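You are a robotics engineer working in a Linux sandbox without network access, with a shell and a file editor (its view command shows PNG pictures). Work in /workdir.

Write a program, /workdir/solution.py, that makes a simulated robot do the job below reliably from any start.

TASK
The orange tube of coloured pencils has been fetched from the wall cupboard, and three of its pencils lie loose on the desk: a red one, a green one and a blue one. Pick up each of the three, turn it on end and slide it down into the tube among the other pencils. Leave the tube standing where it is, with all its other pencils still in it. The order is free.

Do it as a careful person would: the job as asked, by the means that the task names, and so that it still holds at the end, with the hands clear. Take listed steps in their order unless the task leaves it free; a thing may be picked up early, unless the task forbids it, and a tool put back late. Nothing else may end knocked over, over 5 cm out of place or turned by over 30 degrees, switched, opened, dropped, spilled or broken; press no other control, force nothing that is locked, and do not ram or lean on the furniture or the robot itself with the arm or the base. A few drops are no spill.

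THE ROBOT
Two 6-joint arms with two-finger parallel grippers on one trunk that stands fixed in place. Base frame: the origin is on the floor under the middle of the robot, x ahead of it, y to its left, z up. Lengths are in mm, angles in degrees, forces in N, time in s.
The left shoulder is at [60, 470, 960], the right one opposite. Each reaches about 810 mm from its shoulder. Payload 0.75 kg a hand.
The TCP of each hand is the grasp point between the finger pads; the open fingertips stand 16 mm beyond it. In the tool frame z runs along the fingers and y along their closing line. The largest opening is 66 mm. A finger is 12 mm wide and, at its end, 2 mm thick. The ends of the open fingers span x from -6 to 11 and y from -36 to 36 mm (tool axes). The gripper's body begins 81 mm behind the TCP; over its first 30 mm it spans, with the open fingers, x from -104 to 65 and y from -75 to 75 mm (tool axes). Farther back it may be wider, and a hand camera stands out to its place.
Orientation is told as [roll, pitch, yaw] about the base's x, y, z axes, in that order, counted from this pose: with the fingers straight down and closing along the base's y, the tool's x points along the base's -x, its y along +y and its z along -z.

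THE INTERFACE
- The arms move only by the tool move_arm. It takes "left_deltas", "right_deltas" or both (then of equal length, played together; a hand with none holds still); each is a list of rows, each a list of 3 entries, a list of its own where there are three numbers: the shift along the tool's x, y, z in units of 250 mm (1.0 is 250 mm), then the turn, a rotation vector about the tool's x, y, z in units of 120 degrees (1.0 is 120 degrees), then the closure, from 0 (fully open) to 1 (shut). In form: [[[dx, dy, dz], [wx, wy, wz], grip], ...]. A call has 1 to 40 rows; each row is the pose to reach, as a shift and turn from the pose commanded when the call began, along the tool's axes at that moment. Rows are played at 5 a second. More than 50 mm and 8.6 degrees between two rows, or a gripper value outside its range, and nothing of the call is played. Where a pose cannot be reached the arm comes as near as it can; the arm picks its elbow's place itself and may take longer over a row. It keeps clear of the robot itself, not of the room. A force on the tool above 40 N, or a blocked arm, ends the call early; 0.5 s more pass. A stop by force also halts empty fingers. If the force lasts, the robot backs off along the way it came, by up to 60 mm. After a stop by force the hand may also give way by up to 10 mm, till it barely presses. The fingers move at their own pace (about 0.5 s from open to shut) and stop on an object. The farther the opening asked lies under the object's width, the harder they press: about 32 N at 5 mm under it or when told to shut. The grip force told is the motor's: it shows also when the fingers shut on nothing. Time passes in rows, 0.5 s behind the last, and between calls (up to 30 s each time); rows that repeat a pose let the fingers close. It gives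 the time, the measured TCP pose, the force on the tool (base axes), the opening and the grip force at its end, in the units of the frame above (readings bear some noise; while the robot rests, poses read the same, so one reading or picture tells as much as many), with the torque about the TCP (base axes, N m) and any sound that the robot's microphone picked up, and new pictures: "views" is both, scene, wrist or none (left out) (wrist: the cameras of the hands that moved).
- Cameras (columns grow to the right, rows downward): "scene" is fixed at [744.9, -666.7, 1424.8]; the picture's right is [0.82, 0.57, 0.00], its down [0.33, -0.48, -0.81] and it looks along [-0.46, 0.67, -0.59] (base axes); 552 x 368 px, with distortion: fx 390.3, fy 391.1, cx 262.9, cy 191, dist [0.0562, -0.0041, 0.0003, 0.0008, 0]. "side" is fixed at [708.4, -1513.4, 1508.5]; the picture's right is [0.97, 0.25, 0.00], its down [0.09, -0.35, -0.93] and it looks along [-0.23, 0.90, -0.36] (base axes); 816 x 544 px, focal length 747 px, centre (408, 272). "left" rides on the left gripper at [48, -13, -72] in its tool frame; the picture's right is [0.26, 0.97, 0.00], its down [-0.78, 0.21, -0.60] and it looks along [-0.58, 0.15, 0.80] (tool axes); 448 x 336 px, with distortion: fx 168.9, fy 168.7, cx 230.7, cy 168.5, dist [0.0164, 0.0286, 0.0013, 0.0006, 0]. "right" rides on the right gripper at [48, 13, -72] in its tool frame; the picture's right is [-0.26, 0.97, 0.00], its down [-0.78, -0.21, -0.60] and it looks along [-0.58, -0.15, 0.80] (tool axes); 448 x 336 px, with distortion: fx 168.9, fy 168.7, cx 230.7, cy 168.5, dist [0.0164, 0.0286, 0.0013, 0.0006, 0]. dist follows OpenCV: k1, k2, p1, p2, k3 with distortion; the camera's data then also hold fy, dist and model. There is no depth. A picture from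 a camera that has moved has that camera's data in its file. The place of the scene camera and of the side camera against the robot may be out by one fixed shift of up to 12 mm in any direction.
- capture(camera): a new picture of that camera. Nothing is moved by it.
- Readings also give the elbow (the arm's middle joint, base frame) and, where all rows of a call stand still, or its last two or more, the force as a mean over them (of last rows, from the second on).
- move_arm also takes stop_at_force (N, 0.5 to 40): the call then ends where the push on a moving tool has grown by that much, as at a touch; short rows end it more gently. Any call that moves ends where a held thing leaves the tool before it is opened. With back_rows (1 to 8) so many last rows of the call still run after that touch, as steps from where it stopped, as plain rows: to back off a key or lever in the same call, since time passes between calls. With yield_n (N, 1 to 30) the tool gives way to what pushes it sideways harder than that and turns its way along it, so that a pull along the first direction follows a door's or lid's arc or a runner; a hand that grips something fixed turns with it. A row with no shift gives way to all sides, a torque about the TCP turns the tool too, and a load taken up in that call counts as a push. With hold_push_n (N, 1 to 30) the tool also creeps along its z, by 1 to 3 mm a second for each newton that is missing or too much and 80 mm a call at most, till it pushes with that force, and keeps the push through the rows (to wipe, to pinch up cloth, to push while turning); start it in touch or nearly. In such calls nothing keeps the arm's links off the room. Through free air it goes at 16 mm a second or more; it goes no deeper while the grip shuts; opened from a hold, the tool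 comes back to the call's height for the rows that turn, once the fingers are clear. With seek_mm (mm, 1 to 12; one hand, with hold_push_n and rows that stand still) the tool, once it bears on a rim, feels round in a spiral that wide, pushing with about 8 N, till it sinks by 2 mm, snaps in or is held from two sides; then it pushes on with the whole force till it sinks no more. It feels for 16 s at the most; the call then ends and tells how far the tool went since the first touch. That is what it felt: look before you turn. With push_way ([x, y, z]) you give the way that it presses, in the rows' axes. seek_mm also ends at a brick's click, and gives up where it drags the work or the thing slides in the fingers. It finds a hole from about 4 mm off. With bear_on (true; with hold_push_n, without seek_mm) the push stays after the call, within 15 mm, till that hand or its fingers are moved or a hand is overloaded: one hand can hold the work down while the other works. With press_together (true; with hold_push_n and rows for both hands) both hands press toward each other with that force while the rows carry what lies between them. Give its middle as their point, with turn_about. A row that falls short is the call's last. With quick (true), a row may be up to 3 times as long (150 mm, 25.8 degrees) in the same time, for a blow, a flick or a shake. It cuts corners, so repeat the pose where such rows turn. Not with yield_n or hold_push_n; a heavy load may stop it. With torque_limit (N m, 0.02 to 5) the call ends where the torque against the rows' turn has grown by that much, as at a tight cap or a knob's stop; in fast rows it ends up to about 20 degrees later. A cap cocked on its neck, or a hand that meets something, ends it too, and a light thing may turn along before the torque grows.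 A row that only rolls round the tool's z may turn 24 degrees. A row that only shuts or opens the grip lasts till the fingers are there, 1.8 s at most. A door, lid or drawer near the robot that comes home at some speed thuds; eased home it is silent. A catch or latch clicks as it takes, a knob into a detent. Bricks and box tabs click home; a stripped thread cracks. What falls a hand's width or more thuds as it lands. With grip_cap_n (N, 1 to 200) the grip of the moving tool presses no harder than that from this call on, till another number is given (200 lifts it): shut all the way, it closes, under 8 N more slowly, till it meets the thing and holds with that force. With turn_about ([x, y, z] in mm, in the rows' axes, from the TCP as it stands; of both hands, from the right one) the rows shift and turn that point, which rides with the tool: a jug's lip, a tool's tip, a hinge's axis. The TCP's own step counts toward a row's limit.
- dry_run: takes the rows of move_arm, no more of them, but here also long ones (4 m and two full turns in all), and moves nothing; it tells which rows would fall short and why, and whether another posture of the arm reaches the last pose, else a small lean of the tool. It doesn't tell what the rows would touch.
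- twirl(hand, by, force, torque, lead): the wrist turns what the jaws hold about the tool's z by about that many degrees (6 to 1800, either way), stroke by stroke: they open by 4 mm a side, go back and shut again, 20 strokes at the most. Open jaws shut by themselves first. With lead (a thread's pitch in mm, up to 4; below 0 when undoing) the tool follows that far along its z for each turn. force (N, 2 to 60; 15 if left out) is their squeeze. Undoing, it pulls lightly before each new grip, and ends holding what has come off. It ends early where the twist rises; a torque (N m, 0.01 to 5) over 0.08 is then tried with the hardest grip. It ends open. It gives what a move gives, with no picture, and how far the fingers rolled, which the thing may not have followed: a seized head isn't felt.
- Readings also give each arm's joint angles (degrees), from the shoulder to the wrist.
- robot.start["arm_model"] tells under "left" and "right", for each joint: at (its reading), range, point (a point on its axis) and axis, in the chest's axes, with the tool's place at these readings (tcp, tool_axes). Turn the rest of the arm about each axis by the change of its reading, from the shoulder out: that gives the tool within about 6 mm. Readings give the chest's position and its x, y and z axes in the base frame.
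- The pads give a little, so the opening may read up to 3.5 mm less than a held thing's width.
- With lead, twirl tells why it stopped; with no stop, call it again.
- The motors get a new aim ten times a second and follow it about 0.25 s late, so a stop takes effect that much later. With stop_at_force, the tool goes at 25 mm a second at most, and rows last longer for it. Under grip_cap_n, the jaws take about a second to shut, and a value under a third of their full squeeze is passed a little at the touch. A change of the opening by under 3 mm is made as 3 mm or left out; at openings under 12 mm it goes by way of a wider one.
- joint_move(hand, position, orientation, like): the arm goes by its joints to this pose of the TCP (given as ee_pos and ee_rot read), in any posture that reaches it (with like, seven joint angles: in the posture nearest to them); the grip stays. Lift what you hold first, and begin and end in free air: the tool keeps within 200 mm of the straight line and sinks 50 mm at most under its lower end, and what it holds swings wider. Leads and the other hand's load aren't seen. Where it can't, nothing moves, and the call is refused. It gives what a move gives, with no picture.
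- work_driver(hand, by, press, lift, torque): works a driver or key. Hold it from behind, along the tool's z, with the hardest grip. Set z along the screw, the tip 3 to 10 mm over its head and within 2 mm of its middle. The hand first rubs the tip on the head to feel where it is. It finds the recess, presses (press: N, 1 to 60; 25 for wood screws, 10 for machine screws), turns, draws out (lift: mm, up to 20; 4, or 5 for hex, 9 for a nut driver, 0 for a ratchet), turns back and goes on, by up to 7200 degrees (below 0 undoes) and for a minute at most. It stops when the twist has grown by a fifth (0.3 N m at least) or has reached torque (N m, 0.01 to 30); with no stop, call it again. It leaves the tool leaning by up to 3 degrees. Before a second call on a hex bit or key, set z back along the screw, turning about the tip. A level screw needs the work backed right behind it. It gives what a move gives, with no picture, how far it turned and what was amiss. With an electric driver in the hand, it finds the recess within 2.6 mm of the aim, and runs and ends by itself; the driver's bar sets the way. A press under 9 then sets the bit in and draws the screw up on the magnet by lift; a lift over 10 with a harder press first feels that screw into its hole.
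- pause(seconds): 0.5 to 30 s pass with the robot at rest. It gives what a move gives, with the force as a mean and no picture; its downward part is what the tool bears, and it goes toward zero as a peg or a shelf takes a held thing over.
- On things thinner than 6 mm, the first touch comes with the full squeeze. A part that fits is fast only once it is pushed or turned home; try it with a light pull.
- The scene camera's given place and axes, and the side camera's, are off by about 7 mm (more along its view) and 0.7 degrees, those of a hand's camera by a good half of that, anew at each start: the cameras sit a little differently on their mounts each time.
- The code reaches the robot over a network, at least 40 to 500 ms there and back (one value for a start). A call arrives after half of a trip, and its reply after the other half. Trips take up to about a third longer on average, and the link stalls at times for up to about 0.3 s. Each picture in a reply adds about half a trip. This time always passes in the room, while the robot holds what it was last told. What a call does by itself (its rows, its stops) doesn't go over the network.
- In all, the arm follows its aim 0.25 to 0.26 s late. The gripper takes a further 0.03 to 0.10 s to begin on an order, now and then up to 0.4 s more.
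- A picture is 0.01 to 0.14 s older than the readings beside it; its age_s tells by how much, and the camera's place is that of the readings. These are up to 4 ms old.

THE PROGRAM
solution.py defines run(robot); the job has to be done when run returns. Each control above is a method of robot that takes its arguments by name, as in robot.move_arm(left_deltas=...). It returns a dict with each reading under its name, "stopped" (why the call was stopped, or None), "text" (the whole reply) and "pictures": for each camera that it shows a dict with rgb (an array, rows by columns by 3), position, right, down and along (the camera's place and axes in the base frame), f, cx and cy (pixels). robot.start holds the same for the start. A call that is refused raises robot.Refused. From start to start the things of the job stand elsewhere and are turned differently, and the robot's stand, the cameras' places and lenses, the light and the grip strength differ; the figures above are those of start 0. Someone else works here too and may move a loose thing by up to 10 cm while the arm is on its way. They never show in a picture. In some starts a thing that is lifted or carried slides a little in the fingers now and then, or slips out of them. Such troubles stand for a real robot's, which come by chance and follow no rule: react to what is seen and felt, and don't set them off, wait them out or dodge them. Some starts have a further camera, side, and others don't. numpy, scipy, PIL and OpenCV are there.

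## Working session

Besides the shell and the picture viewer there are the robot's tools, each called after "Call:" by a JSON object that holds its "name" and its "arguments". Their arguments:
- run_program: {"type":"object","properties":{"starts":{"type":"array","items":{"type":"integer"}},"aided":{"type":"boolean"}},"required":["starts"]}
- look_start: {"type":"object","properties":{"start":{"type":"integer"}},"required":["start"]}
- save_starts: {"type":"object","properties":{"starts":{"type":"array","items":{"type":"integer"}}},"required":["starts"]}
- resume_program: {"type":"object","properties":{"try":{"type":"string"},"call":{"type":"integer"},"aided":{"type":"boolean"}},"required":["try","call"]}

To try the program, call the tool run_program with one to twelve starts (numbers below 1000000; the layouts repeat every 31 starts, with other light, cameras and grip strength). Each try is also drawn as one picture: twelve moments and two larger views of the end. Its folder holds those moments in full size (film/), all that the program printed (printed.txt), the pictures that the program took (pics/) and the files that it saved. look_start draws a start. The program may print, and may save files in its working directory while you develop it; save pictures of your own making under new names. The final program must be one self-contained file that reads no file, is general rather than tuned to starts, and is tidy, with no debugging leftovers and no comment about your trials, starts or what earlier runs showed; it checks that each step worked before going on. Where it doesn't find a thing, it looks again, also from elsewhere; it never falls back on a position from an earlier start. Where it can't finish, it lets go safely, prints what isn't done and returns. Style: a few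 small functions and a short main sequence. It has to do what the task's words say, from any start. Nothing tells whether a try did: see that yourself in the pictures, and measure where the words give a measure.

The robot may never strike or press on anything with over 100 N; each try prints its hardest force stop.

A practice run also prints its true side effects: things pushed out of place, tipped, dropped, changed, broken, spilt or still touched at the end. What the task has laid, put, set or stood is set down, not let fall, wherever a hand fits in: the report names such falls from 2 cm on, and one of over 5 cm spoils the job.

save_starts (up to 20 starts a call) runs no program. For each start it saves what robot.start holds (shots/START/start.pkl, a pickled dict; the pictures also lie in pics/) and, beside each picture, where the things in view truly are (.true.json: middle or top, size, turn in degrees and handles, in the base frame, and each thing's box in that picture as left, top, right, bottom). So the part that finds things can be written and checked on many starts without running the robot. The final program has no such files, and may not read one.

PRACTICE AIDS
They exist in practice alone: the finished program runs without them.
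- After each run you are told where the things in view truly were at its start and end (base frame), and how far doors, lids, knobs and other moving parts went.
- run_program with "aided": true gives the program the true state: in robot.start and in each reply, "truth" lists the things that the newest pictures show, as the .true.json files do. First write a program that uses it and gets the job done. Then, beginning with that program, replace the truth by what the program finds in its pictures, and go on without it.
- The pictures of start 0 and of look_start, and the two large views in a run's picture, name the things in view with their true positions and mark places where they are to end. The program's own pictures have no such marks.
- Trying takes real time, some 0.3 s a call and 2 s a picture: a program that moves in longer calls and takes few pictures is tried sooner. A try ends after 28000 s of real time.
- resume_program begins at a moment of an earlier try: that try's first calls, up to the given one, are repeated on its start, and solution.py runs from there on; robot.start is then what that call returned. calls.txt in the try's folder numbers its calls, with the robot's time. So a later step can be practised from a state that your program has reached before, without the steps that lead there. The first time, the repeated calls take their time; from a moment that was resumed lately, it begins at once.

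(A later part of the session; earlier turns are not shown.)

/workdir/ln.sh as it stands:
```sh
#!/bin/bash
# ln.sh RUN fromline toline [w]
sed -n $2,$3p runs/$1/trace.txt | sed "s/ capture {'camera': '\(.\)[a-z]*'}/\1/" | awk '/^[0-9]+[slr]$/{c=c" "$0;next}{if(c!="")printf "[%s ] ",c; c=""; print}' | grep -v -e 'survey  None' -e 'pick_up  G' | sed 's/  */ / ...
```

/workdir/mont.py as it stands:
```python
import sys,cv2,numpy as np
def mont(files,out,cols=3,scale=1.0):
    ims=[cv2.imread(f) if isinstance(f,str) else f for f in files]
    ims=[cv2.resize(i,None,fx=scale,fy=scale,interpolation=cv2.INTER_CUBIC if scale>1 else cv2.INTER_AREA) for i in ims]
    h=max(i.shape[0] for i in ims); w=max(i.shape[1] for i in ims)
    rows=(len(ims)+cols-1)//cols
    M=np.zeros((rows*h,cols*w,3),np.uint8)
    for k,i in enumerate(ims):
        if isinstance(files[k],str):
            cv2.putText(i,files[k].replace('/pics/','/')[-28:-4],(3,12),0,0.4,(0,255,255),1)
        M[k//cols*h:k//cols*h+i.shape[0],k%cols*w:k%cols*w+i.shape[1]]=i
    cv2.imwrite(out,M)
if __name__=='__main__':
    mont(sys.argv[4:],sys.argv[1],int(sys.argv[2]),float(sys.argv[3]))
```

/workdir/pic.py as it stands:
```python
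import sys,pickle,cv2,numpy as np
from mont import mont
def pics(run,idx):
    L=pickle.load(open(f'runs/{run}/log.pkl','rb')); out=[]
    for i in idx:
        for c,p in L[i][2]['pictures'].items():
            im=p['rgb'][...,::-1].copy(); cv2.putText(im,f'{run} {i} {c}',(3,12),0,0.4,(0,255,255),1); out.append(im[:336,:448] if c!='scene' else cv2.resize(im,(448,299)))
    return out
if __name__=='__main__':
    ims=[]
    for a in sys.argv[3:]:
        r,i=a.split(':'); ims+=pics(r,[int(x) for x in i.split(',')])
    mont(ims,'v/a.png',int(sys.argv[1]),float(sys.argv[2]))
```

Call:
{"name": "run_program", "arguments": {"starts": [155,157,159,163,164,169,171,176,178,179,182,185], "aided": true}}

```text
start 155: the program ran to its end; ended at 285 s after 164 calls; force stops 0; side effects: none; picture: runs/019_start155/film.png
truly, at the start (base frame, mm): bright red coloured pencil middle [435.0, 215.0, 753.0], turned 90.0 degrees; pencil tube middle [532.0, -1.0, 833.0], turned 119.0 degrees; grass green coloured pencil middle [485.0, -154.0, 753.0], turned 90.0 degrees; royal blue coloured pencil middle [405.0, -285.0, 753.0], turned 90.0 degrees; teal coloured pencil middle [513.0, 9.0, 840.0], turned 153.0 degrees; lilac coloured pencil middle [521.0, 2.0, 841.0], turned 164.0 degrees; lemon yellow coloured pencil middle [526.0, 19.0, 839.0], turned 108.0 degrees; navy blue coloured pencil middle [526.0, 9.0, 839.0], turned 119.0 degrees; ochre coloured pencil middle [529.0, -12.0, 841.0], turned -106.0 degrees; dark green coloured pencil middle [535.0, 10.0, 840.0], turned 74.0 degrees; mint coloured pencil middle [542.0, 5.0, 841.0], turned 29.0 degrees; beige coloured pencil middle [548.0, 13.0, 841.0], turned 40.0 degrees; sky blue coloured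 pencil middle [553.0, -3.0, 841.0], turned -5.0 degrees
truly, at the end (base frame, mm): bright red coloured pencil middle [526.0, 3.0, 841.0], turned -30.0 degrees; pencil tube middle [532.0, -1.0, 833.0], turned 118.0 degrees; grass green coloured pencil middle [547.0, -8.0, 841.0], turned -41.0 degrees; royal blue coloured pencil middle [519.0, -6.0, 841.0], turned 37.0 degrees; lid middle [370.0, 685.0, 1161.0], turned 0.0 degrees; fan rotor middle [374.0, -522.0, 838.0], turned to -0.0 degrees (shut 0.0, open 360.0); glue bottle middle [370.0, 685.0, 1108.0], turned 0.0 degrees; desk fan middle [377.0, -522.0, 809.0], turned -90.0 degrees; snack pouch middle [458.0, 687.0, 1128.0], turned 0.0 degrees; lamp head middle [710.0, 446.0, 1206.0], turned to 0.0 degrees (shut 0.0, open 60.0); lid middle [616.0, 505.0, 923.0], turned -90.0 degrees
truly, parts that move: lamp head turns from 0 (shut) to 60 (open) degrees: 0 at the start, 0 to 0 on the way, 0 at the end; fan rotor turns from 0 (shut) to 360 (open) degrees: -0 at the start, -0 to -0 on the way, -0 at the end; left mouse button slides from 0 (shut) to 1 (open) mm: -0 at the start, -0 to -0 on the way, -0 at the end; laptop lid turns from 0 (shut) to 114 (open) degrees: 114 at the start, 114 to 114 on the way, 114 at the end; laptop power button slides from 0 (shut) to 2 (open) mm: -0 at the start, -0 to -0 on the way, -0 at the end; enter key slides from 0 (shut) to 3 (open) mm: -0 at the start, -0 to -0 on the way, -0 at the end; desk drawer slides from 0 (shut) to 320 (open) mm: 0 at the start, 0 to 0 on the way, 0 at the end; phone stand plate turns from 0 (shut) to 50 (open) degrees: -0 at the start, -0 to -0 on the way, -0 at the end
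the right arm was stopped on its way

start 157: the program ran to its end; ended at 248 s after 145 calls; force stops 0; side effects: none; picture: runs/019_start157/film.png
truly, at the start (base frame, mm): bright red coloured pencil middle [385.0, 215.0, 753.0], turned 90.0 degrees; pencil tube middle [332.0, 71.0, 833.0], turned -151.0 degrees; grass green coloured pencil middle [435.0, -154.0, 753.0], turned 90.0 degrees; royal blue coloured pencil middle [355.0, -285.0, 753.0], turned 90.0 degrees; beige coloured pencil middle [318.0, 87.0, 841.0], turned 131.0 degrees; bright orange coloured pencil middle [311.0, 73.0, 840.0], turned 176.0 degrees; mint coloured pencil middle [326.0, 81.0, 841.0], turned 120.0 degrees; dark green coloured pencil middle [321.0, 74.0, 840.0], turned 165.0 degrees; lime green coloured pencil middle [325.0, 91.0, 840.0], turned 108.0 degrees; sky blue coloured pencil middle [334.0, 92.0, 841.0], turned 86.0 degrees; lemon yellow coloured pencil middle [312.0, 64.0, 839.0], turned -162.0 degrees; navy blue coloured pencil middle [322.0, 65.0, 839.0], turned -150.0 degrees; lilac coloured pencil middle [329.0, 60.0, 841.0], turned -105.0 degrees; light brown coloured pencil middle [335.0, 82.0, 839.0], turned 75.0 degrees; teal coloured pencil middle [322.0, 52.0, 840.0], turned -117.0 degrees; ochre coloured pencil middle [343.0, 68.0, 841.0], turned -15.0 degrees
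truly, at the end (base frame, mm): bright red coloured pencil middle [336.0, 68.0, 841.0], turned -82.0 degrees; pencil tube middle [332.0, 71.0, 833.0], turned -150.0 degrees; grass green coloured pencil middle [328.0, 74.0, 841.0], turned 91.0 degrees; royal blue coloured pencil middle [336.0, 75.0, 841.0], turned -2.0 degrees; lid middle [320.0, 685.0, 1161.0], turned 0.0 degrees; beige coloured pencil middle [318.0, 87.0, 841.0], turned 131.0 degrees; bear charm middle [319.0, 519.0, 1479.0], turned to -0.0 degrees (shut 0.0, open 70.0); fan rotor middle [324.0, -522.0, 838.0], turned to -0.0 degrees (shut 0.0, open 360.0); lamp head middle [660.0, 446.0, 1206.0], turned to 0.0 degrees (shut 0.0, open 60.0); mint coloured pencil middle [326.0, 81.0, 841.0], turned 120.0 degrees; glue bottle middle [320.0, 685.0, 1108.0], turned 0.0 degrees; dark green coloured pencil middle [318.0, 75.0, 840.0], turned 178.0 degrees; magenta coloured pencil middle [344.0, 78.0, 840.0], turned 30.0 degrees; bright orange coloured pencil middle [311.0, 73.0, 840.0], turned 177.0 degrees; lilac coloured pencil middle [329.0, 60.0, 841.0], turned -105.0 degrees; desk fan middle [327.0, -522.0, 809.0], turned -90.0 degrees
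truly, parts that move: bear charm turns from 0 (shut) to 70 (open) degrees: -0 at the start, -0 to -0 on the way, -0 at the end; fan rotor turns from 0 (shut) to 360 (open) degrees: -0 at the start, -0 to -0 on the way, -0 at the end; lamp head turns from 0 (shut) to 60 (open) degrees: 0 at the start, 0 to 0 on the way, 0 at the end; enter key slides from 0 (shut) to 3 (open) mm: -0 at the start, -0 to -0 on the way, -0 at the end; desk drawer slides from 0 (shut) to 320 (open) mm: 0 at the start, 0 to 0 on the way, 0 at the end; laptop power button slides from 0 (shut) to 2 (open) mm: -0 at the start, -0 to -0 on the way, -0 at the end; left mouse button slides from 0 (shut) to 1 (open) mm: -0 at the start, -0 to -0 on the way, -0 at the end; laptop lid turns from 0 (shut) to 114 (open) degrees: 114 at the start, 114 to 114 on the way, 114 at the end
the right arm was stopped on its way

start 159: the program ran to its end; ended at 292 s after 168 calls; force stops 0; side effects: none; picture: runs/019_start159/film.png
truly, at the start (base frame, mm): bright red coloured pencil middle [435.0, 215.0, 753.0], turned 90.0 degrees; pencil tube middle [359.0, 208.0, 833.0], turned 172.0 degrees; grass green coloured pencil middle [485.0, -154.0, 753.0], turned 90.0 degrees; royal blue coloured pencil middle [405.0, -285.0, 753.0], turned 90.0 degrees; dark purple coloured pencil middle [352.0, 188.0, 840.0], turned -110.0 degrees; teal coloured pencil middle [340.0, 199.0, 840.0], turned -155.0 degrees; lilac coloured pencil middle [350.0, 201.0, 841.0], turned -143.0 degrees; peach coloured pencil middle [357.0, 196.0, 840.0], turned -98.0 degrees; dark brown coloured pencil middle [368.0, 189.0, 841.0], turned -65.0 degrees; ochre coloured pencil middle [366.0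, 199.0, 841.0], turned -53.0 degrees; lemon yellow coloured pencil middle [339.0, 215.0, 839.0], turned 160.0 degrees; navy blue coloured pencil middle [347.0, 210.0, 839.0], turned 172.0 degrees; bright orange coloured pencil middle [343.0, 222.0, 840.0], turned 138.0 degrees; black coloured pencil middle [375.0, 194.0, 840.0], turned -42.0 degrees; dark green coloured pencil middle [352.0, 217.0, 840.0], turned 127.0 degrees; grey coloured pencil middle [379.0, 201.0, 841.0], turned -20.0 degrees
truly, at the end (base frame, mm): bright red coloured pencil middle [357.0, 205.0, 841.0], turned -99.0 degrees; pencil tube middle [359.0, 208.0, 833.0], turned 172.0 degrees; grass green coloured pencil middle [365.0, 217.0, 841.0], turned -112.0 degrees; royal blue coloured pencil middle [373.0, 205.0, 841.0], turned -120.0 degrees; beige coloured pencil middle [358.0, 230.0, 841.0], turned 93.0 degrees; mint coloured pencil middle [359.0, 222.0, 841.0], turned 82.0 degrees; dark green coloured pencil middle [352.0, 217.0, 840.0], turned 127.0 degrees; navy blue coloured pencil middle [347.0, 210.0, 839.0], turned 172.0 degrees; lilac coloured pencil middle [348.0, 200.0, 841.0], turned -143.0 degrees; teal coloured pencil middle [339.0, 199.0, 840.0], turned -155.0 degrees; magenta coloured pencil middle [369.0, 199.0, 840.0], turned -16.0 degrees; dark purple coloured pencil middle [352.0, 188.0, 840.0], turned -110.0 degrees; lid middle [370.0, 685.0, 1161.0], turned 0.0 degrees; glue bottle middle [370.0, 685.0, 1108.0], turned 0.0 degrees; fan rotor middle [374.0, -522.0, 838.0], turned to -0.0 degrees (shut 0.0, open 360.0); desk fan middle [377.0, -522.0, 809.0], turned -90.0 degrees
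truly, parts that move: fan rotor turns from 0 (shut) to 360 (open) degrees: -0 at the start, -0 to -0 on the way, -0 at the end; lamp head turns from 0 (shut) to 60 (open) degrees: 0 at the start, 0 to 0 on the way, 0 at the end; laptop lid turns from 0 (shut) to 114 (open) degrees: 114 at the start, 114 to 114 on the way, 114 at the end; laptop power button slides from 0 (shut) to 2 (open) mm: -0 at the start, -0 to -0 on the way, -0 at the end; left mouse button slides from 0 (shut) to 1 (open) mm: -0 at the start, -0 to -0 on the way, -0 at the end

start 163: the program ran to its end; ended at 324 s after 200 calls; force stops 0; side effects: none; picture: runs/019_start163/film.png
truly, at the start (base frame, mm): bright red coloured pencil middle [435.0, 215.0, 753.0], turned 90.0 degrees; pencil tube middle [514.0, 223.0, 833.0], turned -66.0 degrees; grass green coloured pencil middle [485.0, -154.0, 753.0], turned 90.0 degrees; royal blue coloured pencil middle [405.0, -285.0, 753.0], turned 90.0 degrees
truly, at the end (base frame, mm): bright red coloured pencil middle [513.0, 215.0, 841.0], turned -49.0 degrees; pencil tube middle [514.0, 223.0, 833.0], turned -66.0 degrees; grass green coloured pencil middle [518.0, 232.0, 841.0], turned -56.0 degrees; royal blue coloured pencil middle [513.0, 222.0, 841.0], turned -109.0 degrees; bear charm middle [369.0, 519.0, 1479.0], turned to -0.0 degrees (shut 0.0, open 70.0); lid middle [370.0, 685.0, 1161.0], turned 0.0 degrees; fan rotor middle [374.0, -522.0, 838.0], turned to -0.0 degrees (shut 0.0, open 360.0); glue bottle middle [370.0, 685.0, 1108.0], turned 0.0 degrees; lilac coloured pencil middle [525.0, 219.0, 841.0], turned -21.0 degrees; desk fan middle [377.0, -522.0, 809.0], turned -90.0 degrees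; snack pouch middle [458.0, 687.0, 1128.0], turned 0.0 degrees; lamp head middle [710.0, 446.0, 1206.0], turned to 0.0 degrees (shut 0.0, open 60.0); lid middle [616.0, 505.0, 923.0], turned -90.0 degrees
truly, parts that move: bear charm turns from 0 (shut) to 70 (open) degrees: -0 at the start, -0 to -0 on the way, -0 at the end; lamp head turns from 0 (shut) to 60 (open) degrees: 0 at the start, 0 to 0 on the way, 0 at the end; fan rotor turns from 0 (shut) to 360 (open) degrees: -0 at the start, -0 to -0 on the way, -0 at the end; enter key slides from 0 (shut) to 3 (open) mm: -0 at the start, -0 to -0 on the way, -0 at the end; desk drawer slides from 0 (shut) to 320 (open) mm: 0 at the start, 0 to 0 on the way, 0 at the end; space key slides from 0 (shut) to 3 (open) mm: -0 at the start, -0 to -0 on the way, -0 at the end; laptop lid turns from 0 (shut) to 114 (open) degrees: 114 at the start, 114 to 114 on the way, 114 at the end; fan button slides from 0 (shut) to 2 (open) mm: -0 at the start, -0 to -0 on the way, -0 at the end
the fingers missed the blue pencil
the right arm was stopped on its way

start 164: the program ran to its end; ended at 328 s after 213 calls; force stops 0; side effects: none; picture: runs/019_start164/film.png
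truly, at the start (base frame, mm): bright red coloured pencil middle [435.0, 215.0, 753.0], turned 90.0 degrees; pencil tube middle [519.0, -9.0, 833.0], turned 153.0 degrees; grass green coloured pencil middle [485.0, -154.0, 753.0], turned 90.0 degrees; royal blue coloured pencil middle [405.0, -285.0, 753.0], turned 90.0 degrees; lemon yellow coloured pencil middle [502.0, 4.0, 839.0], turned 142.0 degrees; teal coloured pencil middle [498.0, -12.0, 840.0], turned -173.0 degrees; bright orange coloured pencil middle [509.0, 9.0, 840.0], turned 120.0 degrees; navy blue coloured pencil middle [508.0, -4.0, 839.0], turned 154.0 degrees; lilac coloured pencil middle [508.0, -13.0, 841.0], turned -161.0 degrees; dark green coloured pencil middle [515.0, 2.0, 840.0], turned 109.0 degrees; dark purple coloured pencil middle [506.0, -26.0, 840.0], turned -128.0 degrees; beige coloured pencil middle [525.0, 11.0, 841.0], turned 75.0 degrees; mint coloured pencil middle [524.0, 1.0, 841.0], turned 64.0 degrees; peach coloured pencil middle [514.0, -20.0, 840.0], turned -116.0 degrees; light pink coloured pencil middle [513.0, -30.0, 839.0], turned -105.0 degrees; lime green coloured pencil middle [532.0, 8.0, 840.0], turned 52.0 degrees
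truly, at the end (base frame, mm): bright red coloured pencil middle [509.0, -4.0, 841.0], turned -80.0 degrees; pencil tube middle [519.0, -9.0, 833.0], turned 153.0 degrees; grass green coloured pencil middle [525.0, -1.0, 841.0], turned 76.0 degrees; royal blue coloured pencil middle [521.0, -12.0, 841.0], turned 68.0 degrees; lid middle [370.0, 685.0, 1161.0], turned 0.0 degrees; glue bottle middle [370.0, 685.0, 1108.0], turned 0.0 degrees; fan rotor middle [374.0, -522.0, 838.0], turned to -0.0 degrees (shut 0.0, open 360.0); snack pouch middle [458.0, 687.0, 1128.0], turned 0.0 degrees; desk fan middle [377.0, -522.0, 809.0], turned -90.0 degrees; lamp head middle [710.0, 446.0, 1206.0], turned to 0.0 degrees (shut 0.0, open 60.0); lid middle [616.0, 505.0, 923.0], turned -90.0 degrees
truly, parts that move: fan rotor turns from 0 (shut) to 360 (open) degrees: -0 at the start, -0 to -0 on the way, -0 at the end; lamp head turns from 0 (shut) to 60 (open) degrees: 0 at the start, 0 to 0 on the way, 0 at the end; enter key slides from 0 (shut) to 3 (open) mm: -0 at the start, -0 to -0 on the way, -0 at the end; bear charm turns from 0 (shut) to 70 (open) degrees: -0 at the start, -0 to -0 on the way, -0 at the end; charm strap turns from -70 (shut) to 70 (open) degrees: -0 at the start, -0 to -0 on the way, -0 at the end; left mouse button slides from 0 (shut) to 1 (open) mm: -0 at the start, -0 to -0 on the way, -0 at the end
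the green pencil does not lie as it seemed to
the green pencil does not lie as it seemed to
the fingers missed the green pencil
the fingers missed the green pencil

start 169: the program ran to its end; ended at 288 s after 147 calls; force stops 0; side effects: none; picture: runs/019_start169/film.png
truly, at the start (base frame, mm): bright red coloured pencil middle [385.0, 265.0, 753.0], turned 90.0 degrees; pencil tube middle [378.0, 50.0, 833.0], turned -151.0 degrees; grass green coloured pencil middle [435.0, -104.0, 753.0], turned 90.0 degrees; royal blue coloured pencil middle [355.0, -235.0, 753.0], turned 90.0 degrees; beige coloured pencil middle [364.0, 66.0, 841.0], turned 130.0 degrees; lime green coloured pencil middle [372.0, 70.0, 840.0], turned 108.0 degrees; sky blue coloured pencil middle [380.0, 71.0, 841.0], turned 85.0 degrees; mint coloured pencil middle [372.0, 60.0, 841.0], turned 119.0 degrees; bright orange coloured pencil middle [357.0, 52.0, 840.0], turned 175.0 degrees; dark green coloured pencil middle [367.0, 53.0, 840.0], turned 164.0 degrees; light brown coloured pencil middle [381.0, 61.0, 839.0], turned 74.0 degrees; magenta coloured pencil middle [388.0, 56.0, 840.0], turned 29.0 degrees; lemon yellow coloured pencil middle [358.0, 44.0, 839.0], turned -162.0 degrees; navy blue coloured pencil middle [368.0, 44.0, 839.0], turned -151.0 degrees; ochre coloured pencil middle [389.0, 47.0, 841.0], turned -16.0 degrees; lilac coloured pencil middle [375.0, 39.0, 841.0], turned -106.0 degrees
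truly, at the end (base frame, mm): bright red coloured pencil middle [372.0, 50.0, 841.0], turned -99.0 degrees; pencil tube middle [378.0, 50.0, 833.0], turned -151.0 degrees; grass green coloured pencil middle [386.0, 39.0, 841.0], turned 84.0 degrees; royal blue coloured pencil middle [391.0, 56.0, 841.0], turned 91.0 degrees; fan rotor middle [324.0, -472.0, 838.0], turned to -0.0 degrees (shut 0.0, open 360.0); desk fan middle [327.0, -472.0, 809.0], turned -90.0 degrees; beige coloured pencil middle [364.0, 66.0, 841.0], turned 130.0 degrees; mint coloured pencil middle [371.0, 60.0, 841.0], turned 119.0 degrees; magenta coloured pencil middle [384.0, 58.0, 840.0], turned 29.0 degrees; lamp head middle [660.0, 496.0, 1206.0], turned to 0.0 degrees (shut 0.0, open 60.0); lid middle [566.0, 555.0, 923.0], turned -90.0 degrees; lid middle [320.0, 735.0, 1161.0], turned 0.0 degrees; glue bottle middle [320.0, 735.0, 1108.0], turned 0.0 degrees
truly, parts that move: fan rotor turns from 0 (shut) to 360 (open) degrees: -0 at the start, -0 to -0 on the way, -0 at the end; lamp head turns from 0 (shut) to 60 (open) degrees: 0 at the start, 0 to 0 on the way, 0 at the end; enter key slides from 0 (shut) to 3 (open) mm: -0 at the start, -0 to -0 on the way, -0 at the end; desk drawer slides from 0 (shut) to 320 (open) mm: 0 at the start, 0 to 0 on the way, 0 at the end; laptop lid turns from 0 (shut) to 114 (open) degrees: 114 at the start, 114 to 114 on the way, 114 at the end; left mouse button slides from 0 (shut) to 1 (open) mm: -0 at the start, -0 to -0 on the way, -0 at the end; fan button slides from 0 (shut) to 2 (open) mm: -0 at the start, -0 to -0 on the way, -0 at the end; phone stand plate turns from 0 (shut) to 50 (open) degrees: -0 at the start, -0 to -0 on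 the way, -0 at the end

start 171: the program ran to its end; ended at 256 s after 150 calls; force stops 0; side effects: none; picture: runs/019_start171/film.png
truly, at the start (base frame, mm): bright red coloured pencil middle [435.0, 265.0, 753.0], turned 90.0 degrees; pencil tube middle [357.0, 97.0, 833.0], turned 172.0 degrees; grass green coloured pencil middle [485.0, -104.0, 753.0], turned 90.0 degrees; royal blue coloured pencil middle [405.0, -235.0, 753.0], turned 90.0 degrees; bright orange coloured pencil middle [341.0, 111.0, 840.0], turned 138.0 degrees; lemon yellow coloured pencil middle [337.0, 104.0, 839.0], turned 161.0 degrees; teal coloured pencil middle [338.0, 88.0, 840.0], turned -154.0 degrees; lilac coloured pencil middle [348.0, 90.0, 841.0], turned -143.0 degrees; dark green coloured pencil middle [350.0, 106.0, 840.0], turned 127.0 degrees; navy blue coloured pencil middle [345.0, 99.0, 839.0], turned 172.0 degrees; beige coloured pencil middle [356.0, 118.0, 841.0], turned 93.0 degrees; dark purple coloured pencil middle [350.0, 77.0, 840.0], turned -109.0 degrees; mint coloured pencil middle [359.0, 109.0, 841.0], turned 82.0 degrees; peach coloured pencil middle [355.0, 85.0, 840.0], turned -98.0 degrees; ochre coloured pencil middle [364.0, 88.0, 841.0], turned -53.0 degrees; lime green coloured pencil middle [364.0, 117.0, 840.0], turned 71.0 degrees
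truly, at the end (base frame, mm): bright red coloured pencil middle [358.0, 100.0, 841.0], turned -109.0 degrees; pencil tube middle [356.0, 96.0, 833.0], turned 171.0 degrees; grass green coloured pencil middle [352.0, 90.0, 840.0], turned 82.0 degrees; royal blue coloured pencil middle [358.0, 92.0, 841.0], turned 86.0 degrees; fan rotor middle [374.0, -472.0, 838.0], turned to -0.0 degrees (shut 0.0, open 360.0); navy blue coloured pencil middle [346.0, 103.0, 839.0], turned 170.0 degrees; lilac coloured pencil middle [343.0, 96.0, 841.0], turned -147.0 degrees; teal coloured pencil middle [347.0, 83.0, 839.0], turned -154.0 degrees; desk fan middle [377.0, -472.0, 809.0], turned -90.0 degrees; dark purple coloured pencil middle [349.0, 75.0, 840.0], turned -111.0 degrees; lid middle [370.0, 735.0, 1161.0], turned 0.0 degrees; glue bottle middle [370.0, 735.0, 1108.0], turned 0.0 degrees
truly, parts that move: fan rotor turns from 0 (shut) to 360 (open) degrees: -0 at the start, -0 to -0 on the way, -0 at the end; enter key slides from 0 (shut) to 3 (open) mm: -0 at the start, -0 to -0 on the way, -0 at the end; lamp head turns from 0 (shut) to 60 (open) degrees: 0 at the start, 0 to 0 on the way, 0 at the end; desk drawer slides from 0 (shut) to 320 (open) mm: 0 at the start, 0 to 0 on the way, 0 at the end; left mouse button slides from 0 (shut) to 1 (open) mm: -0 at the start, -0 to -0 on the way, -0 at the end; laptop power button slides from 0 (shut) to 2 (open) mm: -0 at the start, -0 to -0 on the way, -0 at the end; laptop lid turns from 0 (shut) to 114 (open) degrees: 114 at the start, 114 to 114 on the way, 114 at the end; fan button slides from 0 (shut) to 2 (open) mm: -0 at the start, -0 to -0 on the way, -0 at the end

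start 176: the program ran to its end; ended at 254 s after 148 calls; force stops 0; side effects: none; picture: runs/019_start176/film.png
truly, at the start (base frame, mm): bright red coloured pencil middle [435.0, 165.0, 753.0], turned 90.0 degrees; pencil tube middle [390.0, -65.0, 833.0], turned 0.0 degrees; grass green coloured pencil middle [485.0, -204.0, 753.0], turned 90.0 degrees; royal blue coloured pencil middle [405.0, -335.0, 753.0], turned 90.0 degrees; dark brown coloured pencil middle [378.0, -47.0, 841.0], turned 124.0 degrees; black coloured pencil middle [372.0, -53.0, 840.0], turned 146.0 degrees; grey coloured pencil middle [369.0, -61.0, 841.0], turned 169.0 degrees; light pink coloured pencil middle [386.0, -44.0, 839.0], turned 101.0 degrees; ochre coloured pencil middle [382.0, -57.0, 841.0], turned 135.0 degrees; dark purple coloured pencil middle [394.0, -44.0, 840.0], turned 79.0 degrees; white coloured pencil middle [369.0, -69.0, 840.0], turned -169.0 degrees; peach coloured pencil middle [390.0, -53.0, 840.0], turned 90.0 degrees; magenta coloured pencil middle [378.0, -65.0, 840.0], turned -180.0 degrees; lilac coloured pencil middle [398.0, -57.0, 841.0], turned 45.0 degrees; dark red coloured pencil middle [372.0, -77.0, 839.0], turned -146.0 degrees; light brown coloured pencil middle [382.0, -73.0, 839.0], turned -135.0 degrees
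truly, at the end (base frame, mm): bright red coloured pencil middle [389.0, -60.0, 841.0], turned -104.0 degrees; pencil tube middle [390.0, -65.0, 833.0], turned 0.0 degrees; grass green coloured pencil middle [404.0, -60.0, 841.0], turned 105.0 degrees; royal blue coloured pencil middle [393.0, -66.0, 841.0], turned 100.0 degrees; lid middle [370.0, 635.0, 1161.0], turned 0.0 degrees; glue bottle middle [370.0, 635.0, 1108.0], turned 0.0 degrees; snack pouch middle [458.0, 637.0, 1128.0], turned 0.0 degrees; mint coloured pencil middle [390.0, -77.0, 841.0], turned -90.0 degrees; dark brown coloured pencil middle [378.0, -47.0, 841.0], turned 124.0 degrees; peach coloured pencil middle [390.0, -50.0, 840.0], turned 81.0 degrees; lamp head middle [710.0, 396.0, 1206.0], turned to 0.0 degrees (shut 0.0, open 60.0); lid middle [616.0, 455.0, 923.0], turned -90.0 degrees; fan rotor middle [374.0, -572.0, 838.0], turned to -0.0 degrees (shut 0.0, open 360.0); desk fan middle [377.0, -572.0, 809.0], turned -90.0 degrees; tissue packet middle [425.0, 725.0, 1199.0], turned -115.0 degrees
truly, parts that move: lamp head turns from 0 (shut) to 60 (open) degrees: 0 at the start, 0 to 0 on the way, 0 at the end; fan rotor turns from 0 (shut) to 360 (open) degrees: -0 at the start, -0 to -0 on the way, -0 at the end; left mouse button slides from 0 (shut) to 1 (open) mm: -0 at the start, -0 to -0 on the way, -0 at the end; phone stand plate turns from 0 (shut) to 50 (open) degrees: -0 at the start, -0 to -0 on the way, -0 at the end; enter key slides from 0 (shut) to 3 (open) mm: -0 at the start, -0 to -0 on the way, -0 at the end; desk drawer slides from 0 (shut) to 320 (open) mm: 0 at the start, 0 to 0 on the way, 0 at the end; space key slides from 0 (shut) to 3 (open) mm: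 -0 at the start, -0 to -0 on the way, -0 at the end; laptop power button slides from 0 (shut) to 2 (open) mm: -0 at the start, -0 to -0 on the way, -0 at the end

start 178: the program ran to its end; ended at 335 s after 199 calls; force stops 0; side effects: none; picture: runs/019_start178/film.png
truly, at the start (base frame, mm): bright red coloured pencil middle [435.0, 165.0, 753.0], turned 90.0 degrees; pencil tube middle [376.0, -70.0, 833.0], turned -140.0 degrees; grass green coloured pencil middle [485.0, -204.0, 753.0], turned 90.0 degrees; royal blue coloured pencil middle [405.0, -335.0, 753.0], turned 90.0 degrees; beige coloured pencil middle [359.0, -57.0, 841.0], turned 142.0 degrees; lime green coloured pencil middle [366.0, -51.0, 840.0], turned 119.0 degrees; sky blue coloured pencil middle [374.0, -49.0, 841.0], turned 97.0 degrees; mint coloured pencil middle [368.0, -61.0, 841.0], turned 130.0 degrees; bright orange coloured pencil middle [355.0, -72.0, 840.0], turned -173.0 degrees; light brown coloured pencil middle [377.0, -58.0, 839.0], turned 85.0 degrees; dark green coloured pencil middle [364.0, -69.0, 840.0], turned 175.0 degrees; white coloured pencil middle [389.0, -53.0, 840.0], turned 52.0 degrees; magenta coloured pencil middle [385.0, -62.0, 840.0], turned 40.0 degrees; grey coloured pencil middle [395.0, -60.0, 841.0], turned 29.0 degrees; lemon yellow coloured pencil middle [357.0, -80.0, 839.0], turned -151.0 degrees; navy blue coloured pencil middle [367.0, -78.0, 839.0], turned -140.0 degrees
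truly, at the end (base frame, mm): bright red coloured pencil middle [378.0, -65.0, 841.0], turned -87.0 degrees; pencil tube middle [376.0, -70.0, 833.0], turned -140.0 degrees; grass green coloured pencil middle [371.0, -69.0, 841.0], turned 134.0 degrees; royal blue coloured pencil middle [376.0, -75.0, 841.0], turned 162.0 degrees; lid middle [370.0, 635.0, 1161.0], turned 0.0 degrees; glue bottle middle [370.0, 635.0, 1108.0], turned 0.0 degrees; bear charm middle [369.0, 469.0, 1479.0], turned to -0.0 degrees (shut 0.0, open 70.0); snack pouch middle [458.0, 637.0, 1128.0], turned 0.0 degrees; navy blue coloured pencil middle [367.0, -78.0, 839.0], turned -140.0 degrees; peach coloured pencil middle [384.0, -79.0, 840.0], turned -50.0 degrees; mint coloured pencil middle [368.0, -61.0, 841.0], turned 130.0 degrees; beige coloured pencil middle [359.0, -57.0, 841.0], turned 142.0 degrees; lid middle [616.0, 455.0, 923.0], turned -90.0 degrees; fan rotor middle [374.0, -572.0, 838.0], turned to -0.0 degrees (shut 0.0, open 360.0); lamp head middle [710.0, 396.0, 1206.0], turned to 0.0 degrees (shut 0.0, open 60.0); desk fan middle [377.0, -572.0, 809.0], turned -90.0 degrees
truly, parts that move: bear charm turns from 0 (shut) to 70 (open) degrees: -0 at the start, -0 to -0 on the way, -0 at the end; lamp head turns from 0 (shut) to 60 (open) degrees: 0 at the start, 0 to 0 on the way, 0 at the end; fan rotor turns from 0 (shut) to 360 (open) degrees: -0 at the start, -0 to -0 on the way, -0 at the end; left mouse button slides from 0 (shut) to 1 (open) mm: -0 at the start, -0 to -0 on the way, -0 at the end; phone stand plate turns from 0 (shut) to 50 (open) degrees: -0 at the start, -0 to -0 on the way, -0 at the end; enter key slides from 0 (shut) to 3 (open) mm: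 -0 at the start, -0 to -0 on the way, -0 at the end; desk drawer slides from 0 (shut) to 320 (open) mm: 0 at the start, 0 to 0 on the way, 0 at the end; laptop lid turns from 0 (shut) to 114 (open) degrees: 114 at the start, 114 to 114 on the way, 114 at the end
the right arm was stopped on its way
the right arm was stopped on its way

start 179: the program ran to its end; ended at 244 s after 148 calls; force stops 0; side effects: none; picture: runs/019_start179/film.png
truly, at the start (base frame, mm): bright red coloured pencil middle [385.0, 265.0, 753.0], turned 90.0 degrees; pencil tube middle [323.0, 42.0, 833.0], turned -76.0 degrees; grass green coloured pencil middle [435.0, -104.0, 753.0], turned 90.0 degrees; royal blue coloured pencil middle [355.0, -235.0, 753.0], turned 90.0 degrees; grey coloured pencil middle [322.0, 63.0, 841.0], turned 93.0 degrees; white coloured pencil middle [314.0, 61.0, 840.0], turned 116.0 degrees; sky blue coloured pencil middle [303.0, 49.0, 841.0], turned 161.0 degrees; dark red coloured pencil middle [307.0, 56.0, 839.0], turned 138.0 degrees; magenta coloured pencil middle [320.0, 53.0, 840.0], turned 105.0 degrees; lime green coloured pencil middle [302.0, 41.0, 840.0], turned -177.0 degrees; black coloured pencil middle [330.0, 62.0, 840.0], turned 71.0 degrees; ochre coloured pencil middle [329.0, 52.0, 841.0], turned 60.0 degrees; light brown coloured pencil middle [313.0, 48.0, 839.0], turned 150.0 degrees; mint coloured pencil middle [312.0, 39.0, 841.0], turned -165.0 degrees; beige coloured pencil middle [304.0, 33.0, 841.0], turned -154.0 degrees; dark brown coloured pencil middle [337.0, 58.0, 841.0], turned 48.0 degrees
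truly, at the end (base frame, mm): bright red coloured pencil middle [320.0, 46.0, 841.0], turned -109.0 degrees; pencil tube middle [322.0, 41.0, 833.0], turned -76.0 degrees; grass green coloured pencil middle [309.0, 35.0, 841.0], turned 74.0 degrees; royal blue coloured pencil middle [326.0, 41.0, 840.0], turned 106.0 degrees; fan rotor middle [324.0, -472.0, 838.0], turned to -0.0 degrees (shut 0.0, open 360.0); desk fan middle [327.0, -472.0, 809.0], turned -90.0 degrees; grey coloured pencil middle [321.0, 63.0, 842.0], turned 93.0 degrees; dark brown coloured pencil middle [336.0, 57.0, 841.0], turned 48.0 degrees; magenta coloured pencil middle [318.0, 55.0, 840.0], turned 104.0 degrees; ochre coloured pencil middle [326.0, 54.0, 842.0], turned 59.0 degrees; sky blue coloured pencil middle [302.0, 48.0, 841.0], turned 160.0 degrees; light brown coloured pencil middle [312.0, 50.0, 839.0], turned 148.0 degrees; lamp head middle [660.0, 496.0, 1206.0], turned to 0.0 degrees (shut 0.0, open 60.0); mint coloured pencil middle [311.0, 43.0, 841.0], turned -165.0 degrees; peach coloured pencil middle [335.0, 43.0, 840.0], turned 14.0 degrees; lilac coloured pencil middle [332.0, 35.0, 841.0], turned -30.0 degrees
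truly, parts that move: fan rotor turns from 0 (shut) to 360 (open) degrees: -0 at the start, -0 to -0 on the way, -0 at the end; lamp head turns from 0 (shut) to 60 (open) degrees: 0 at the start, 0 to 0 on the way, 0 at the end; enter key slides from 0 (shut) to 3 (open) mm: -0 at the start, -0 to -0 on the way, -0 at the end; left mouse button slides from 0 (shut) to 1 (open) mm: -0 at the start, -0 to -0 on the way, -0 at the end

start 182: the program ran to its end; ended at 312 s after 169 calls; force stops 0; side effects: none; picture: runs/019_start182/film.png
truly, at the start (base frame, mm): bright red coloured pencil middle [435.0, 215.0, 753.0], turned 90.0 degrees; pencil tube middle [426.0, -11.0, 833.0], turned -34.0 degrees; grass green coloured pencil middle [485.0, -154.0, 753.0], turned 90.0 degrees; royal blue coloured pencil middle [405.0, -285.0, 753.0], turned 90.0 degrees; white coloured pencil middle [407.0, -3.0, 840.0], turned 157.0 degrees; ochre coloured pencil middle [424.0, 1.0, 841.0], turned 101.0 degrees; lilac coloured pencil middle [438.0, -9.0, 841.0], turned 11.0 degrees; fan rotor middle [374.0, -522.0, 838.0], turned to -0.0 degrees (shut 0.0, open 360.0)
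truly, at the end (base frame, mm): bright red coloured pencil middle [424.0, -5.0, 841.0], turned -125.0 degrees; pencil tube middle [426.0, -11.0, 833.0], turned -35.0 degrees; grass green coloured pencil middle [423.0, -21.0, 840.0], turned 49.0 degrees; royal blue coloured pencil middle [437.0, -20.0, 841.0], turned 44.0 degrees; lid middle [370.0, 685.0, 1161.0], turned 0.0 degrees; glue bottle middle [370.0, 685.0, 1108.0], turned 0.0 degrees; fan rotor middle [374.0, -522.0, 838.0], turned to -0.0 degrees (shut 0.0, open 360.0); snack pouch middle [458.0, 687.0, 1128.0], turned 0.0 degrees; desk fan middle [377.0, -522.0, 809.0], turned -90.0 degrees; lamp head middle [710.0, 446.0, 1206.0], turned to 0.0 degrees (shut 0.0, open 60.0); lid middle [616.0, 505.0, 923.0], turned -90.0 degrees
truly, parts that move: fan rotor turns from 0 (shut) to 360 (open) degrees: -0 at the start, -0 to -0 on the way, -0 at the end; lamp head turns from 0 (shut) to 60 (open) degrees: 0 at the start, 0 to 0 on the way, 0 at the end; enter key slides from 0 (shut) to 3 (open) mm: -0 at the start, -0 to -0 on the way, -0 at the end; desk drawer slides from 0 (shut) to 320 (open) mm: 0 at the start, 0 to 0 on the way, 0 at the end; space key slides from 0 (shut) to 3 (open) mm: -0 at the start, -0 to -0 on the way, -0 at the end; laptop lid turns from 0 (shut) to 114 (open) degrees: 114 at the start, 114 to 114 on the way, 114 at the end; left mouse button slides from 0 (shut) to 1 (open) mm: -0 at the start, -0 to -0 on the way, -0 at the end; fan button slides from 0 (shut) to 2 (open) mm: -0 at the start, -0 to -0 on the way, -0 at the end
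the right arm was stopped on its way

start 185: the program ran to its end; ended at 294 s after 172 calls; force stops 0; side effects: none; picture: runs/019_start185/film.png
truly, at the start (base frame, mm): bright red coloured pencil middle [435.0, 265.0, 753.0], turned 90.0 degrees; pencil tube middle [498.0, 255.0, 833.0], turned 139.0 degrees; grass green coloured pencil middle [485.0, -104.0, 753.0], turned 90.0 degrees; royal blue coloured pencil middle [405.0, -235.0, 753.0], turned 90.0 degrees; dark purple coloured pencil middle [481.0, 242.0, 840.0], turned -142.0 degrees; lilac coloured pencil middle [486.0, 254.0, 841.0], turned -176.0 degrees; dark brown coloured pencil middle [495.0, 234.0, 841.0], turned -97.0 degrees; navy blue coloured pencil middle [489.0, 263.0, 839.0], turned 139.0 degrees; ochre coloured pencil middle [499.0, 243.0, 841.0], turned -86.0 degrees; dark green coloured pencil middle [497.0, 267.0, 840.0], turned 94.0 degrees; magenta coloured pencil middle [507.0, 247.0, 840.0], turned -41.0 degrees; grey coloured pencil middle [511.0, 238.0, 841.0], turned -52.0 degrees; mint coloured pencil middle [506.0, 264.0, 841.0], turned 49.0 degrees; light brown coloured pencil middle [510.0, 256.0, 839.0], turned 4.0 degrees; beige coloured pencil middle [508.0, 273.0, 841.0], turned 61.0 degrees; white coloured pencil middle [516.0, 244.0, 840.0], turned -29.0 degrees
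truly, at the end (base frame, mm): bright red coloured pencil middle [506.0, 253.0, 841.0], turned -57.0 degrees; pencil tube middle [498.0, 255.0, 833.0], turned 139.0 degrees; grass green coloured pencil middle [495.0, 254.0, 841.0], turned -85.0 degrees; royal blue coloured pencil middle [503.0, 265.0, 841.0], turned -92.0 degrees; fan rotor middle [374.0, -472.0, 838.0], turned to -0.0 degrees (shut 0.0, open 360.0); dark purple coloured pencil middle [481.0, 242.0, 840.0], turned -142.0 degrees; lilac coloured pencil middle [486.0, 254.0, 841.0], turned -176.0 degrees; navy blue coloured pencil middle [489.0, 262.0, 839.0], turned 139.0 degrees; dark green coloured pencil middle [495.0, 268.0, 840.0], turned 94.0 degrees; ochre coloured pencil middle [499.0, 243.0, 841.0], turned -86.0 degrees; desk fan middle [377.0, -472.0, 809.0], turned -90.0 degrees; dark brown coloured pencil middle [496.0, 234.0, 841.0], turned -97.0 degrees; beige coloured pencil middle [509.0, 273.0, 841.0], turned 61.0 degrees; mint coloured pencil middle [511.0, 263.0, 841.0], turned 45.0 degrees; magenta coloured pencil middle [507.0, 245.0, 840.0], turned -41.0 degrees; grey coloured pencil middle [511.0, 238.0, 841.0], turned -52.0 degrees
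truly, parts that move: fan rotor turns from 0 (shut) to 360 (open) degrees: -0 at the start, -0 to -0 on the way, -0 at the end; lamp head turns from 0 (shut) to 60 (open) degrees: 0 at the start, 0 to 0 on the way, 0 at the end; left mouse button slides from 0 (shut) to 1 (open) mm: -0 at the start, -0 to -0 on the way, -0 at the end; phone stand plate turns from 0 (shut) to 50 (open) degrees: -0 at the start, -0 to -0 on the way, -0 at the end; fan button slides from 0 (shut) to 2 (open) mm: -0 at the start, -0 to -0 on the way, -0 at the end
```

```bash
cd /workdir; grep -n -e "SETBACK" -e choose_grasp runs/019_start164/trace.txt | cut -c1-110; n=$(grep -n "pick_up SETBACK" runs/019_start164/trace.txt | head -1 | cut -d: -f1); ./ln.sh 019_start164 $((n-12)) $((n+72)) 165 | grep -v -e "red None" -e "blue None" -e locate_tube
```

```text
11:    choose_grasp  G(0.8 right blue pt=False lean=0 t2)   cpu 0.16
73:    choose_grasp  G(0.7 left red pt=False lean=0 t2)   cpu 0.16
135:    choose_grasp  G(4.4 right green pt=True lean=20 t0)   cpu 0.26
144:    pick_up SETBACK the green pencil does not lie as it seemed to
156:    choose_grasp  G(4.4 right green pt=True lean=10 t0)   cpu 0.25
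165:    pick_up SETBACK the green pencil does not lie as it seemed to
177:    choose_grasp  G(4.4 right green pt=True lean=20 t0)   cpu 0.25
193:    pick_up SETBACK the fingers missed the green pencil
205:    choose_grasp  G(4.0 right green pt=True lean=20 t0)   cpu 0.25
221:    pick_up SETBACK the fingers missed the green pencil
233:    choose_grasp  G(4.0 right green pt=True lean=20 t0)   cpu 0.25
269:    choose_grasp  G(0.8 right green pt=False lean=0 t2)   cpu 0.26
 find_pencil green <[ 486.1 -152.5 753.5] hd -90> TRUE [485,-154,753] 90
 choose_grasp G(4.4 right green pt=True lean=20 t0)
93 t 167.2 r 11 [457.1,-223,995.2] [-6.2,-4.3,89.5] F [-14,-10.3,-4.4] w 65.8 err [-1.6 -1.1 1.9] 0.8deg q [ 32 28 69 0 75 -58]
 find_pencil green <[ 484.6 -184.5 753.5] hd -90> TRUE [485,-154,753] 90
96 t 169.9 r 8 [487.1,-238.8,805.4] [-0.2,-20.1,90.6] F [4.9,0.5,4.7] w 65.8 err [2. 2.3 5.6] 0.2deg q [ 21 46 82 25 48 -86]
[ 97r ] find_pencil green <[ 470.9 -151.5 753.5] hd 92> TRUE [485,-154,753] 90
 pick_up SETBACK the green pencil does not lie as it seemed to
98 t 171.8 r 6 [483.7,-238.9,950.7] [2.3,-19.3,89.8] F [-2,-0.1,-9.5] w 65.8 err [ -1.4 2.2 -19.7] 2.3deg q [ 21 34 70 20 72 -75]
99 t 172.6 l 1 [299.4,301.6,1157.6] [-24.4,-17.3,-8.2] F [4.9,-2.3,2.4] w 66.1 err [-0.6 1.6 -2.4] 0.3deg q [-22 -15 90 -20 82 -11]
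100 t 175.4 r 11 [304.7,-298,1158] [24,-17,8.7] F [9.3,5.9,8.4] w 65.8 err [ 4.7 2. -2. ] 0.4deg q [ 22 -13 89 20 83 11]
 find_pencil green <[ 486. -152.5 753.5] hd -90> TRUE [485,-154,753] 90
 choose_grasp G(4.4 right green pt=True lean=10 t0)
104 t 179.0 r 11 [457,-223.7,994.3] [-6.3,-4.1,89.6] F [-15.1,-9.7,-4] w 65.8 err [-1.6 -1.8 1. ] 0.6deg q [ 32 28 69 0 75 -58]
 find_pencil green <[ 484.8 -184.4 753.5] hd -89> TRUE [485,-154,753] 90
107 t 181.3 r 7 [487.3,-236.4,805.4] [-0.5,-10.1,90.5] F [4.2,1.6,4.5] w 65.8 err [2. 2.6 5.1] 0.5deg q [ 25 47 78 11 52 -72]
[ 108r ] find_pencil green <[ 474.5 -150.5 753.5] hd 92> TRUE [485,-154,753] 90
 pick_up SETBACK the green pencil does not lie as it seemed to
109 t 183.2 r 6 [484.5,-236.2,950.7] [2.1,-9.2,90.4] F [-2.4,-0.6,-9] w 65.8 err [ -0.8 2.8 -19.6] 2.2deg q [ 25 37 64 9 77 -68]
110 t 183.9 l 1 [298.9,302.2,1157.7] [-24.4,-17.3,-8.2] F [4.2,-2.5,2.4] w 66.1 err [-1.1 2.2 -2.3] 0.3deg q [-22 -15 90 -20 83 -11]
111 t 186.7 r 11 [306.5,-297.7,1157.8] [23.9,-17.2,8.9] F [9.3,5.3,7.7] w 65.8 err [ 6.5 2.3 -2.2] 0.5deg q [ 22 -13 89 20 83 11]
 find_pencil green <[ 486.1 -152.5 753.5] hd -90> TRUE [485,-154,753] 90
 choose_grasp G(4.4 right green pt=True lean=20 t0)
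115 t 190.3 r 11 [456.4,-223.5,993.5] [-5.9,-4.2,89.3] F [-14,-9.2,-4.4] w 65.8 err [-2.2 -1.6 0.2] 1.1deg q [ 32 28 69 0 75 -57]
 find_pencil green <[ 484.7 -184.5 753.5] hd -90> TRUE [485,-154,753] 90
118 t 192.9 r 8 [487,-238.7,806.6] [-0.4,-20.2,90.9] F [4.6,1.5,5.6] w 65.8 err [1.9 2.4 6.8] 0.5deg q [ 21 45 82 26 48 -86]
[ 119r ] find_pencil green <[ 471.9 -171.6 753.5] hd -88> TRUE [485,-154,753] 90
120 t 194.0 r 2 [474.8,-227,800.6] [0.2,-20,92] F [8.1,1.3,2.7] w 65.8 err [1.1 1.2 0.8] 0.3deg q [ 23 45 83 26 47 -86]
[ 121r ] find_pencil green <[ 471.5 -171.5 753.5] hd -88> TRUE [485,-154,753] 90
122 t 195.5 r 4 [475.5,-227.6,785.4] [-0.7,-20,92.4] F [4.6,0.9,5.4] w 32.9 err [2.9 1.6 5.5] 0.5deg q [ 23 47 84 27 45 -88]
123 t 197.9 r 14 8 [474,-227.1,764.5] [-0.1,-20.3,92] F [-0.4,0.4,-1.2] w 32.5 STOP err [ 1.4 2.1 24.6] 0.3deg q [ 23 50 84 29 43 -90]
124 t 199.1 r 2 [474.7,-228.4,767.5] [-0.2,-20.2,92] F [0.8,-0.2,1.8] w 0.0 err [ 0.7 -1.3 3. ] 0.1deg q [ 22 49 84 28 43 -90]
125 t 200.7 r 2 [474,-227.7,767.2] [-0.1,-20.2,92] F [2.3,0.6,1.2] w 32.9 err [ 0. -0.6 2.7] 0.1deg q [ 23 49 84 28 43 -90]
 pick_up SETBACK the fingers missed the green pencil
126 t 202.6 r 7 [471.7,-225.5,955.2] [2,-19.4,91.4] F [-1.4,1,-8.8] w 32.9 err [ -2.3 1.6 -15.3] 2.2deg q [ 23 33 71 20 71 -74]
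127 t 203.4 l 1 [297.7,301.7,1159] [-24.3,-17.4,-8.3] F [-6.9,4.3,-10.6] w 66.1 err [-2.3 1.7 -1. ] 0.2deg q [-22 -15 90 -20 83 -11]
128 t 206.2 r 11 [303.5,-297.7,1161.8] [23.4,-17,9] F [10.3,5.3,8.7] w 66.1 err [3.5 2.3 1.8] 0.8deg q [ 23 -13 88 19 84 12]
 find_pencil green <[ 484.9 -149.7 753.5] hd -94> TRUE [484,-151,753] 90
 choose_grasp G(4.0 right green pt=True lean=20 t0)
132 t 209.8 r 11 [450.2,-220.8,995.2] [-6.1,-4.5,85.7] F [-14.9,-10.3,-4.1] w 66.1 err [-3.7 -1.5 1.9] 0.5deg q [ 33 27 70 0 75 -53]
 find_pencil green <[ 483.4 -180.5 753.5] hd -94> TRUE [484,-151,753] 90
135 t 212.4 r 8 [480.3,-237.5,808.5] [-0.6,-19.8,86.8] F [4.9,1.8,5.7] w 66.1 err [ 0.5 -0.5 8.7] 0.6deg q [ 22 44 85 25 45 -82]
[ 136r ] find_pencil green <[ 469.5 -168.5 753.5] hd -92> TRUE [484,-151,753] 90
137 t 213.5 r 2 [467.3,-226,801.1] [0.2,-19.8,87.8] F [9.7,3.1,2.4] w 66.1 err [-0.1 -1. 1.3] 0.3deg q [ 23 44 86 26 45 -82]
[ 138r ] find_pencil green <[ 469. -167.5 753.5] hd -92> TRUE [484,-151,753] 90
```

```bash
cd /workdir && ./ln.sh 019_start164 216 250 165 | grep -v -e "red None" -e "blue None" -e locate_tube; python pic.py 3 1.0 019_start164:94,97,121,138,153,155
```

```text
 find_pencil green <[ 469. -167.5 753.5] hd -92> TRUE [484,-151,753] 90
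139 t 215.0 r 4 [466.8,-224.1,786.5] [0,-19.8,88.5] F [-3.7,-1.5,5.4] w 32.9 err [-0.6 -1. 7. ] 0.5deg q [ 24 46 86 27 43 -84]
140 t 217.7 r 14 8 [467.3,-223.5,764.3] [-0.2,-20.1,88.6] F [12.5,4.5,1.2] w 33.2 STOP err [-0.1 -0.4 24.8] 0.3deg q [ 24 49 86 29 40 -86]
141 t 218.9 r 2 [467.6,-224.2,766.6] [-0.1,-20,88.5] F [-0.2,0.4,0.4] w 0.0 err [ 0.3 -0.7 2.3] 0.2deg q [ 24 48 86 28 40 -86]
142 t 220.1 r 2 [467.3,-224.3,766.4] [0,-19.9,88.4] F [1.7,1.1,0.1] w 32.9 err [ 0. -0.8 2.1] 0.3deg q [ 24 48 86 28 40 -86]
 pick_up SETBACK the fingers missed the green pencil
143 t 222.0 r 7 [464.8,-224.8,957] [1.9,-19.1,87.8] F [-0.9,0.6,-8.4] w 32.9 err [ -2.5 -1.3 -13.5] 2.2deg q [ 24 31 74 19 69 -70]
144 t 222.8 l 1 [298.1,300.9,1161.1] [-24.2,-17.5,-8.5] F [-5.5,1.8,-4] w 66.1 err [-1.9 0.9 1.1] 0.3deg q [-22 -15 89 -20 83 -11]
145 t 225.6 r 11 [302,-296.9,1162.1] [24,-17.1,8.5] F [9.8,5.6,7.8] w 66.1 err [2. 3.1 2.1] 0.2deg q [ 23 -13 88 19 83 12]
 find_pencil green <[ 482.6 -142.5 753.5] hd -98> TRUE [481,-144,753] 90
 choose_grasp G(4.0 right green pt=True lean=20 t0)
149 t 229.0 r 10 [445.8,-214.1,996.9] [-5.7,-4.9,81.9] F [-14.5,-10.2,-4.8] w 66.1 err [-3.2 -1.9 3.6] 1.0deg q [ 34 27 70 0 75 -48]
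 find_pencil green <[ 480.2 -174.6 753.5] hd -97> TRUE [481,-144,753] 90
152 t 231.5 r 8 [474.5,-229.6,810.5] [-0.3,-19.9,83.2] F [4.8,1.6,5.5] w 66.1 err [ 1.1 1.2 10.7] 0.3deg q [ 23 43 86 25 44 -77]
[ 153r ] find_pencil green <[ 466.3 -161.2 753.5] hd -95> TRUE [481,-144,753] 90
154 t 232.6 r 2 [462.4,-217.5,805] [-0.1,-19.7,84.7] F [6.5,1.8,3.2] w 66.1 err [1.4 0.1 5.2] 0.3deg q [ 25 43 87 25 43 -77]
[ 155r ] find_pencil green <[ 465.9 -160.4 753.5] hd -95> TRUE [481,-144,753] 90
156 t 234.3 r 5 [461.2,-216.2,784.6] [-0.2,-20.2,85] F [4,2.2,6] w 32.9 err [1.5 0.7 9. ] 0.3deg q [ 25 45 88 28 40 -80]
157 t 236.7 r 14 8 [461,-216.3,764.3] [-0.2,-20.2,85.1] F [0.5,-0.2,1.8] w 33.6 STOP err [ 1.3 0.6 28.7] 0.3deg q [ 25 48 88 29 37 -82]
158 t 237.9 r 2 [460.7,-216.2,764.3] [-0.2,-20.2,85.1] F [1.8,1.8,0.7] w 3.8 err [-0.3 0.1 0. ] 0.0deg q [ 25 48 88 29 37 -82]
159 t 239.8 r 7 [457.7,-217.2,951.1] [1.5,-19.2,84.7] F [-1.3,0.3,-10.3] w 3.8 err [ -3.3 -0.4 -13.7] 1.6deg q [ 25 30 77 19 66 -66]
 choose_spot <[ 415. -306.6 764.8] hd -90>
```

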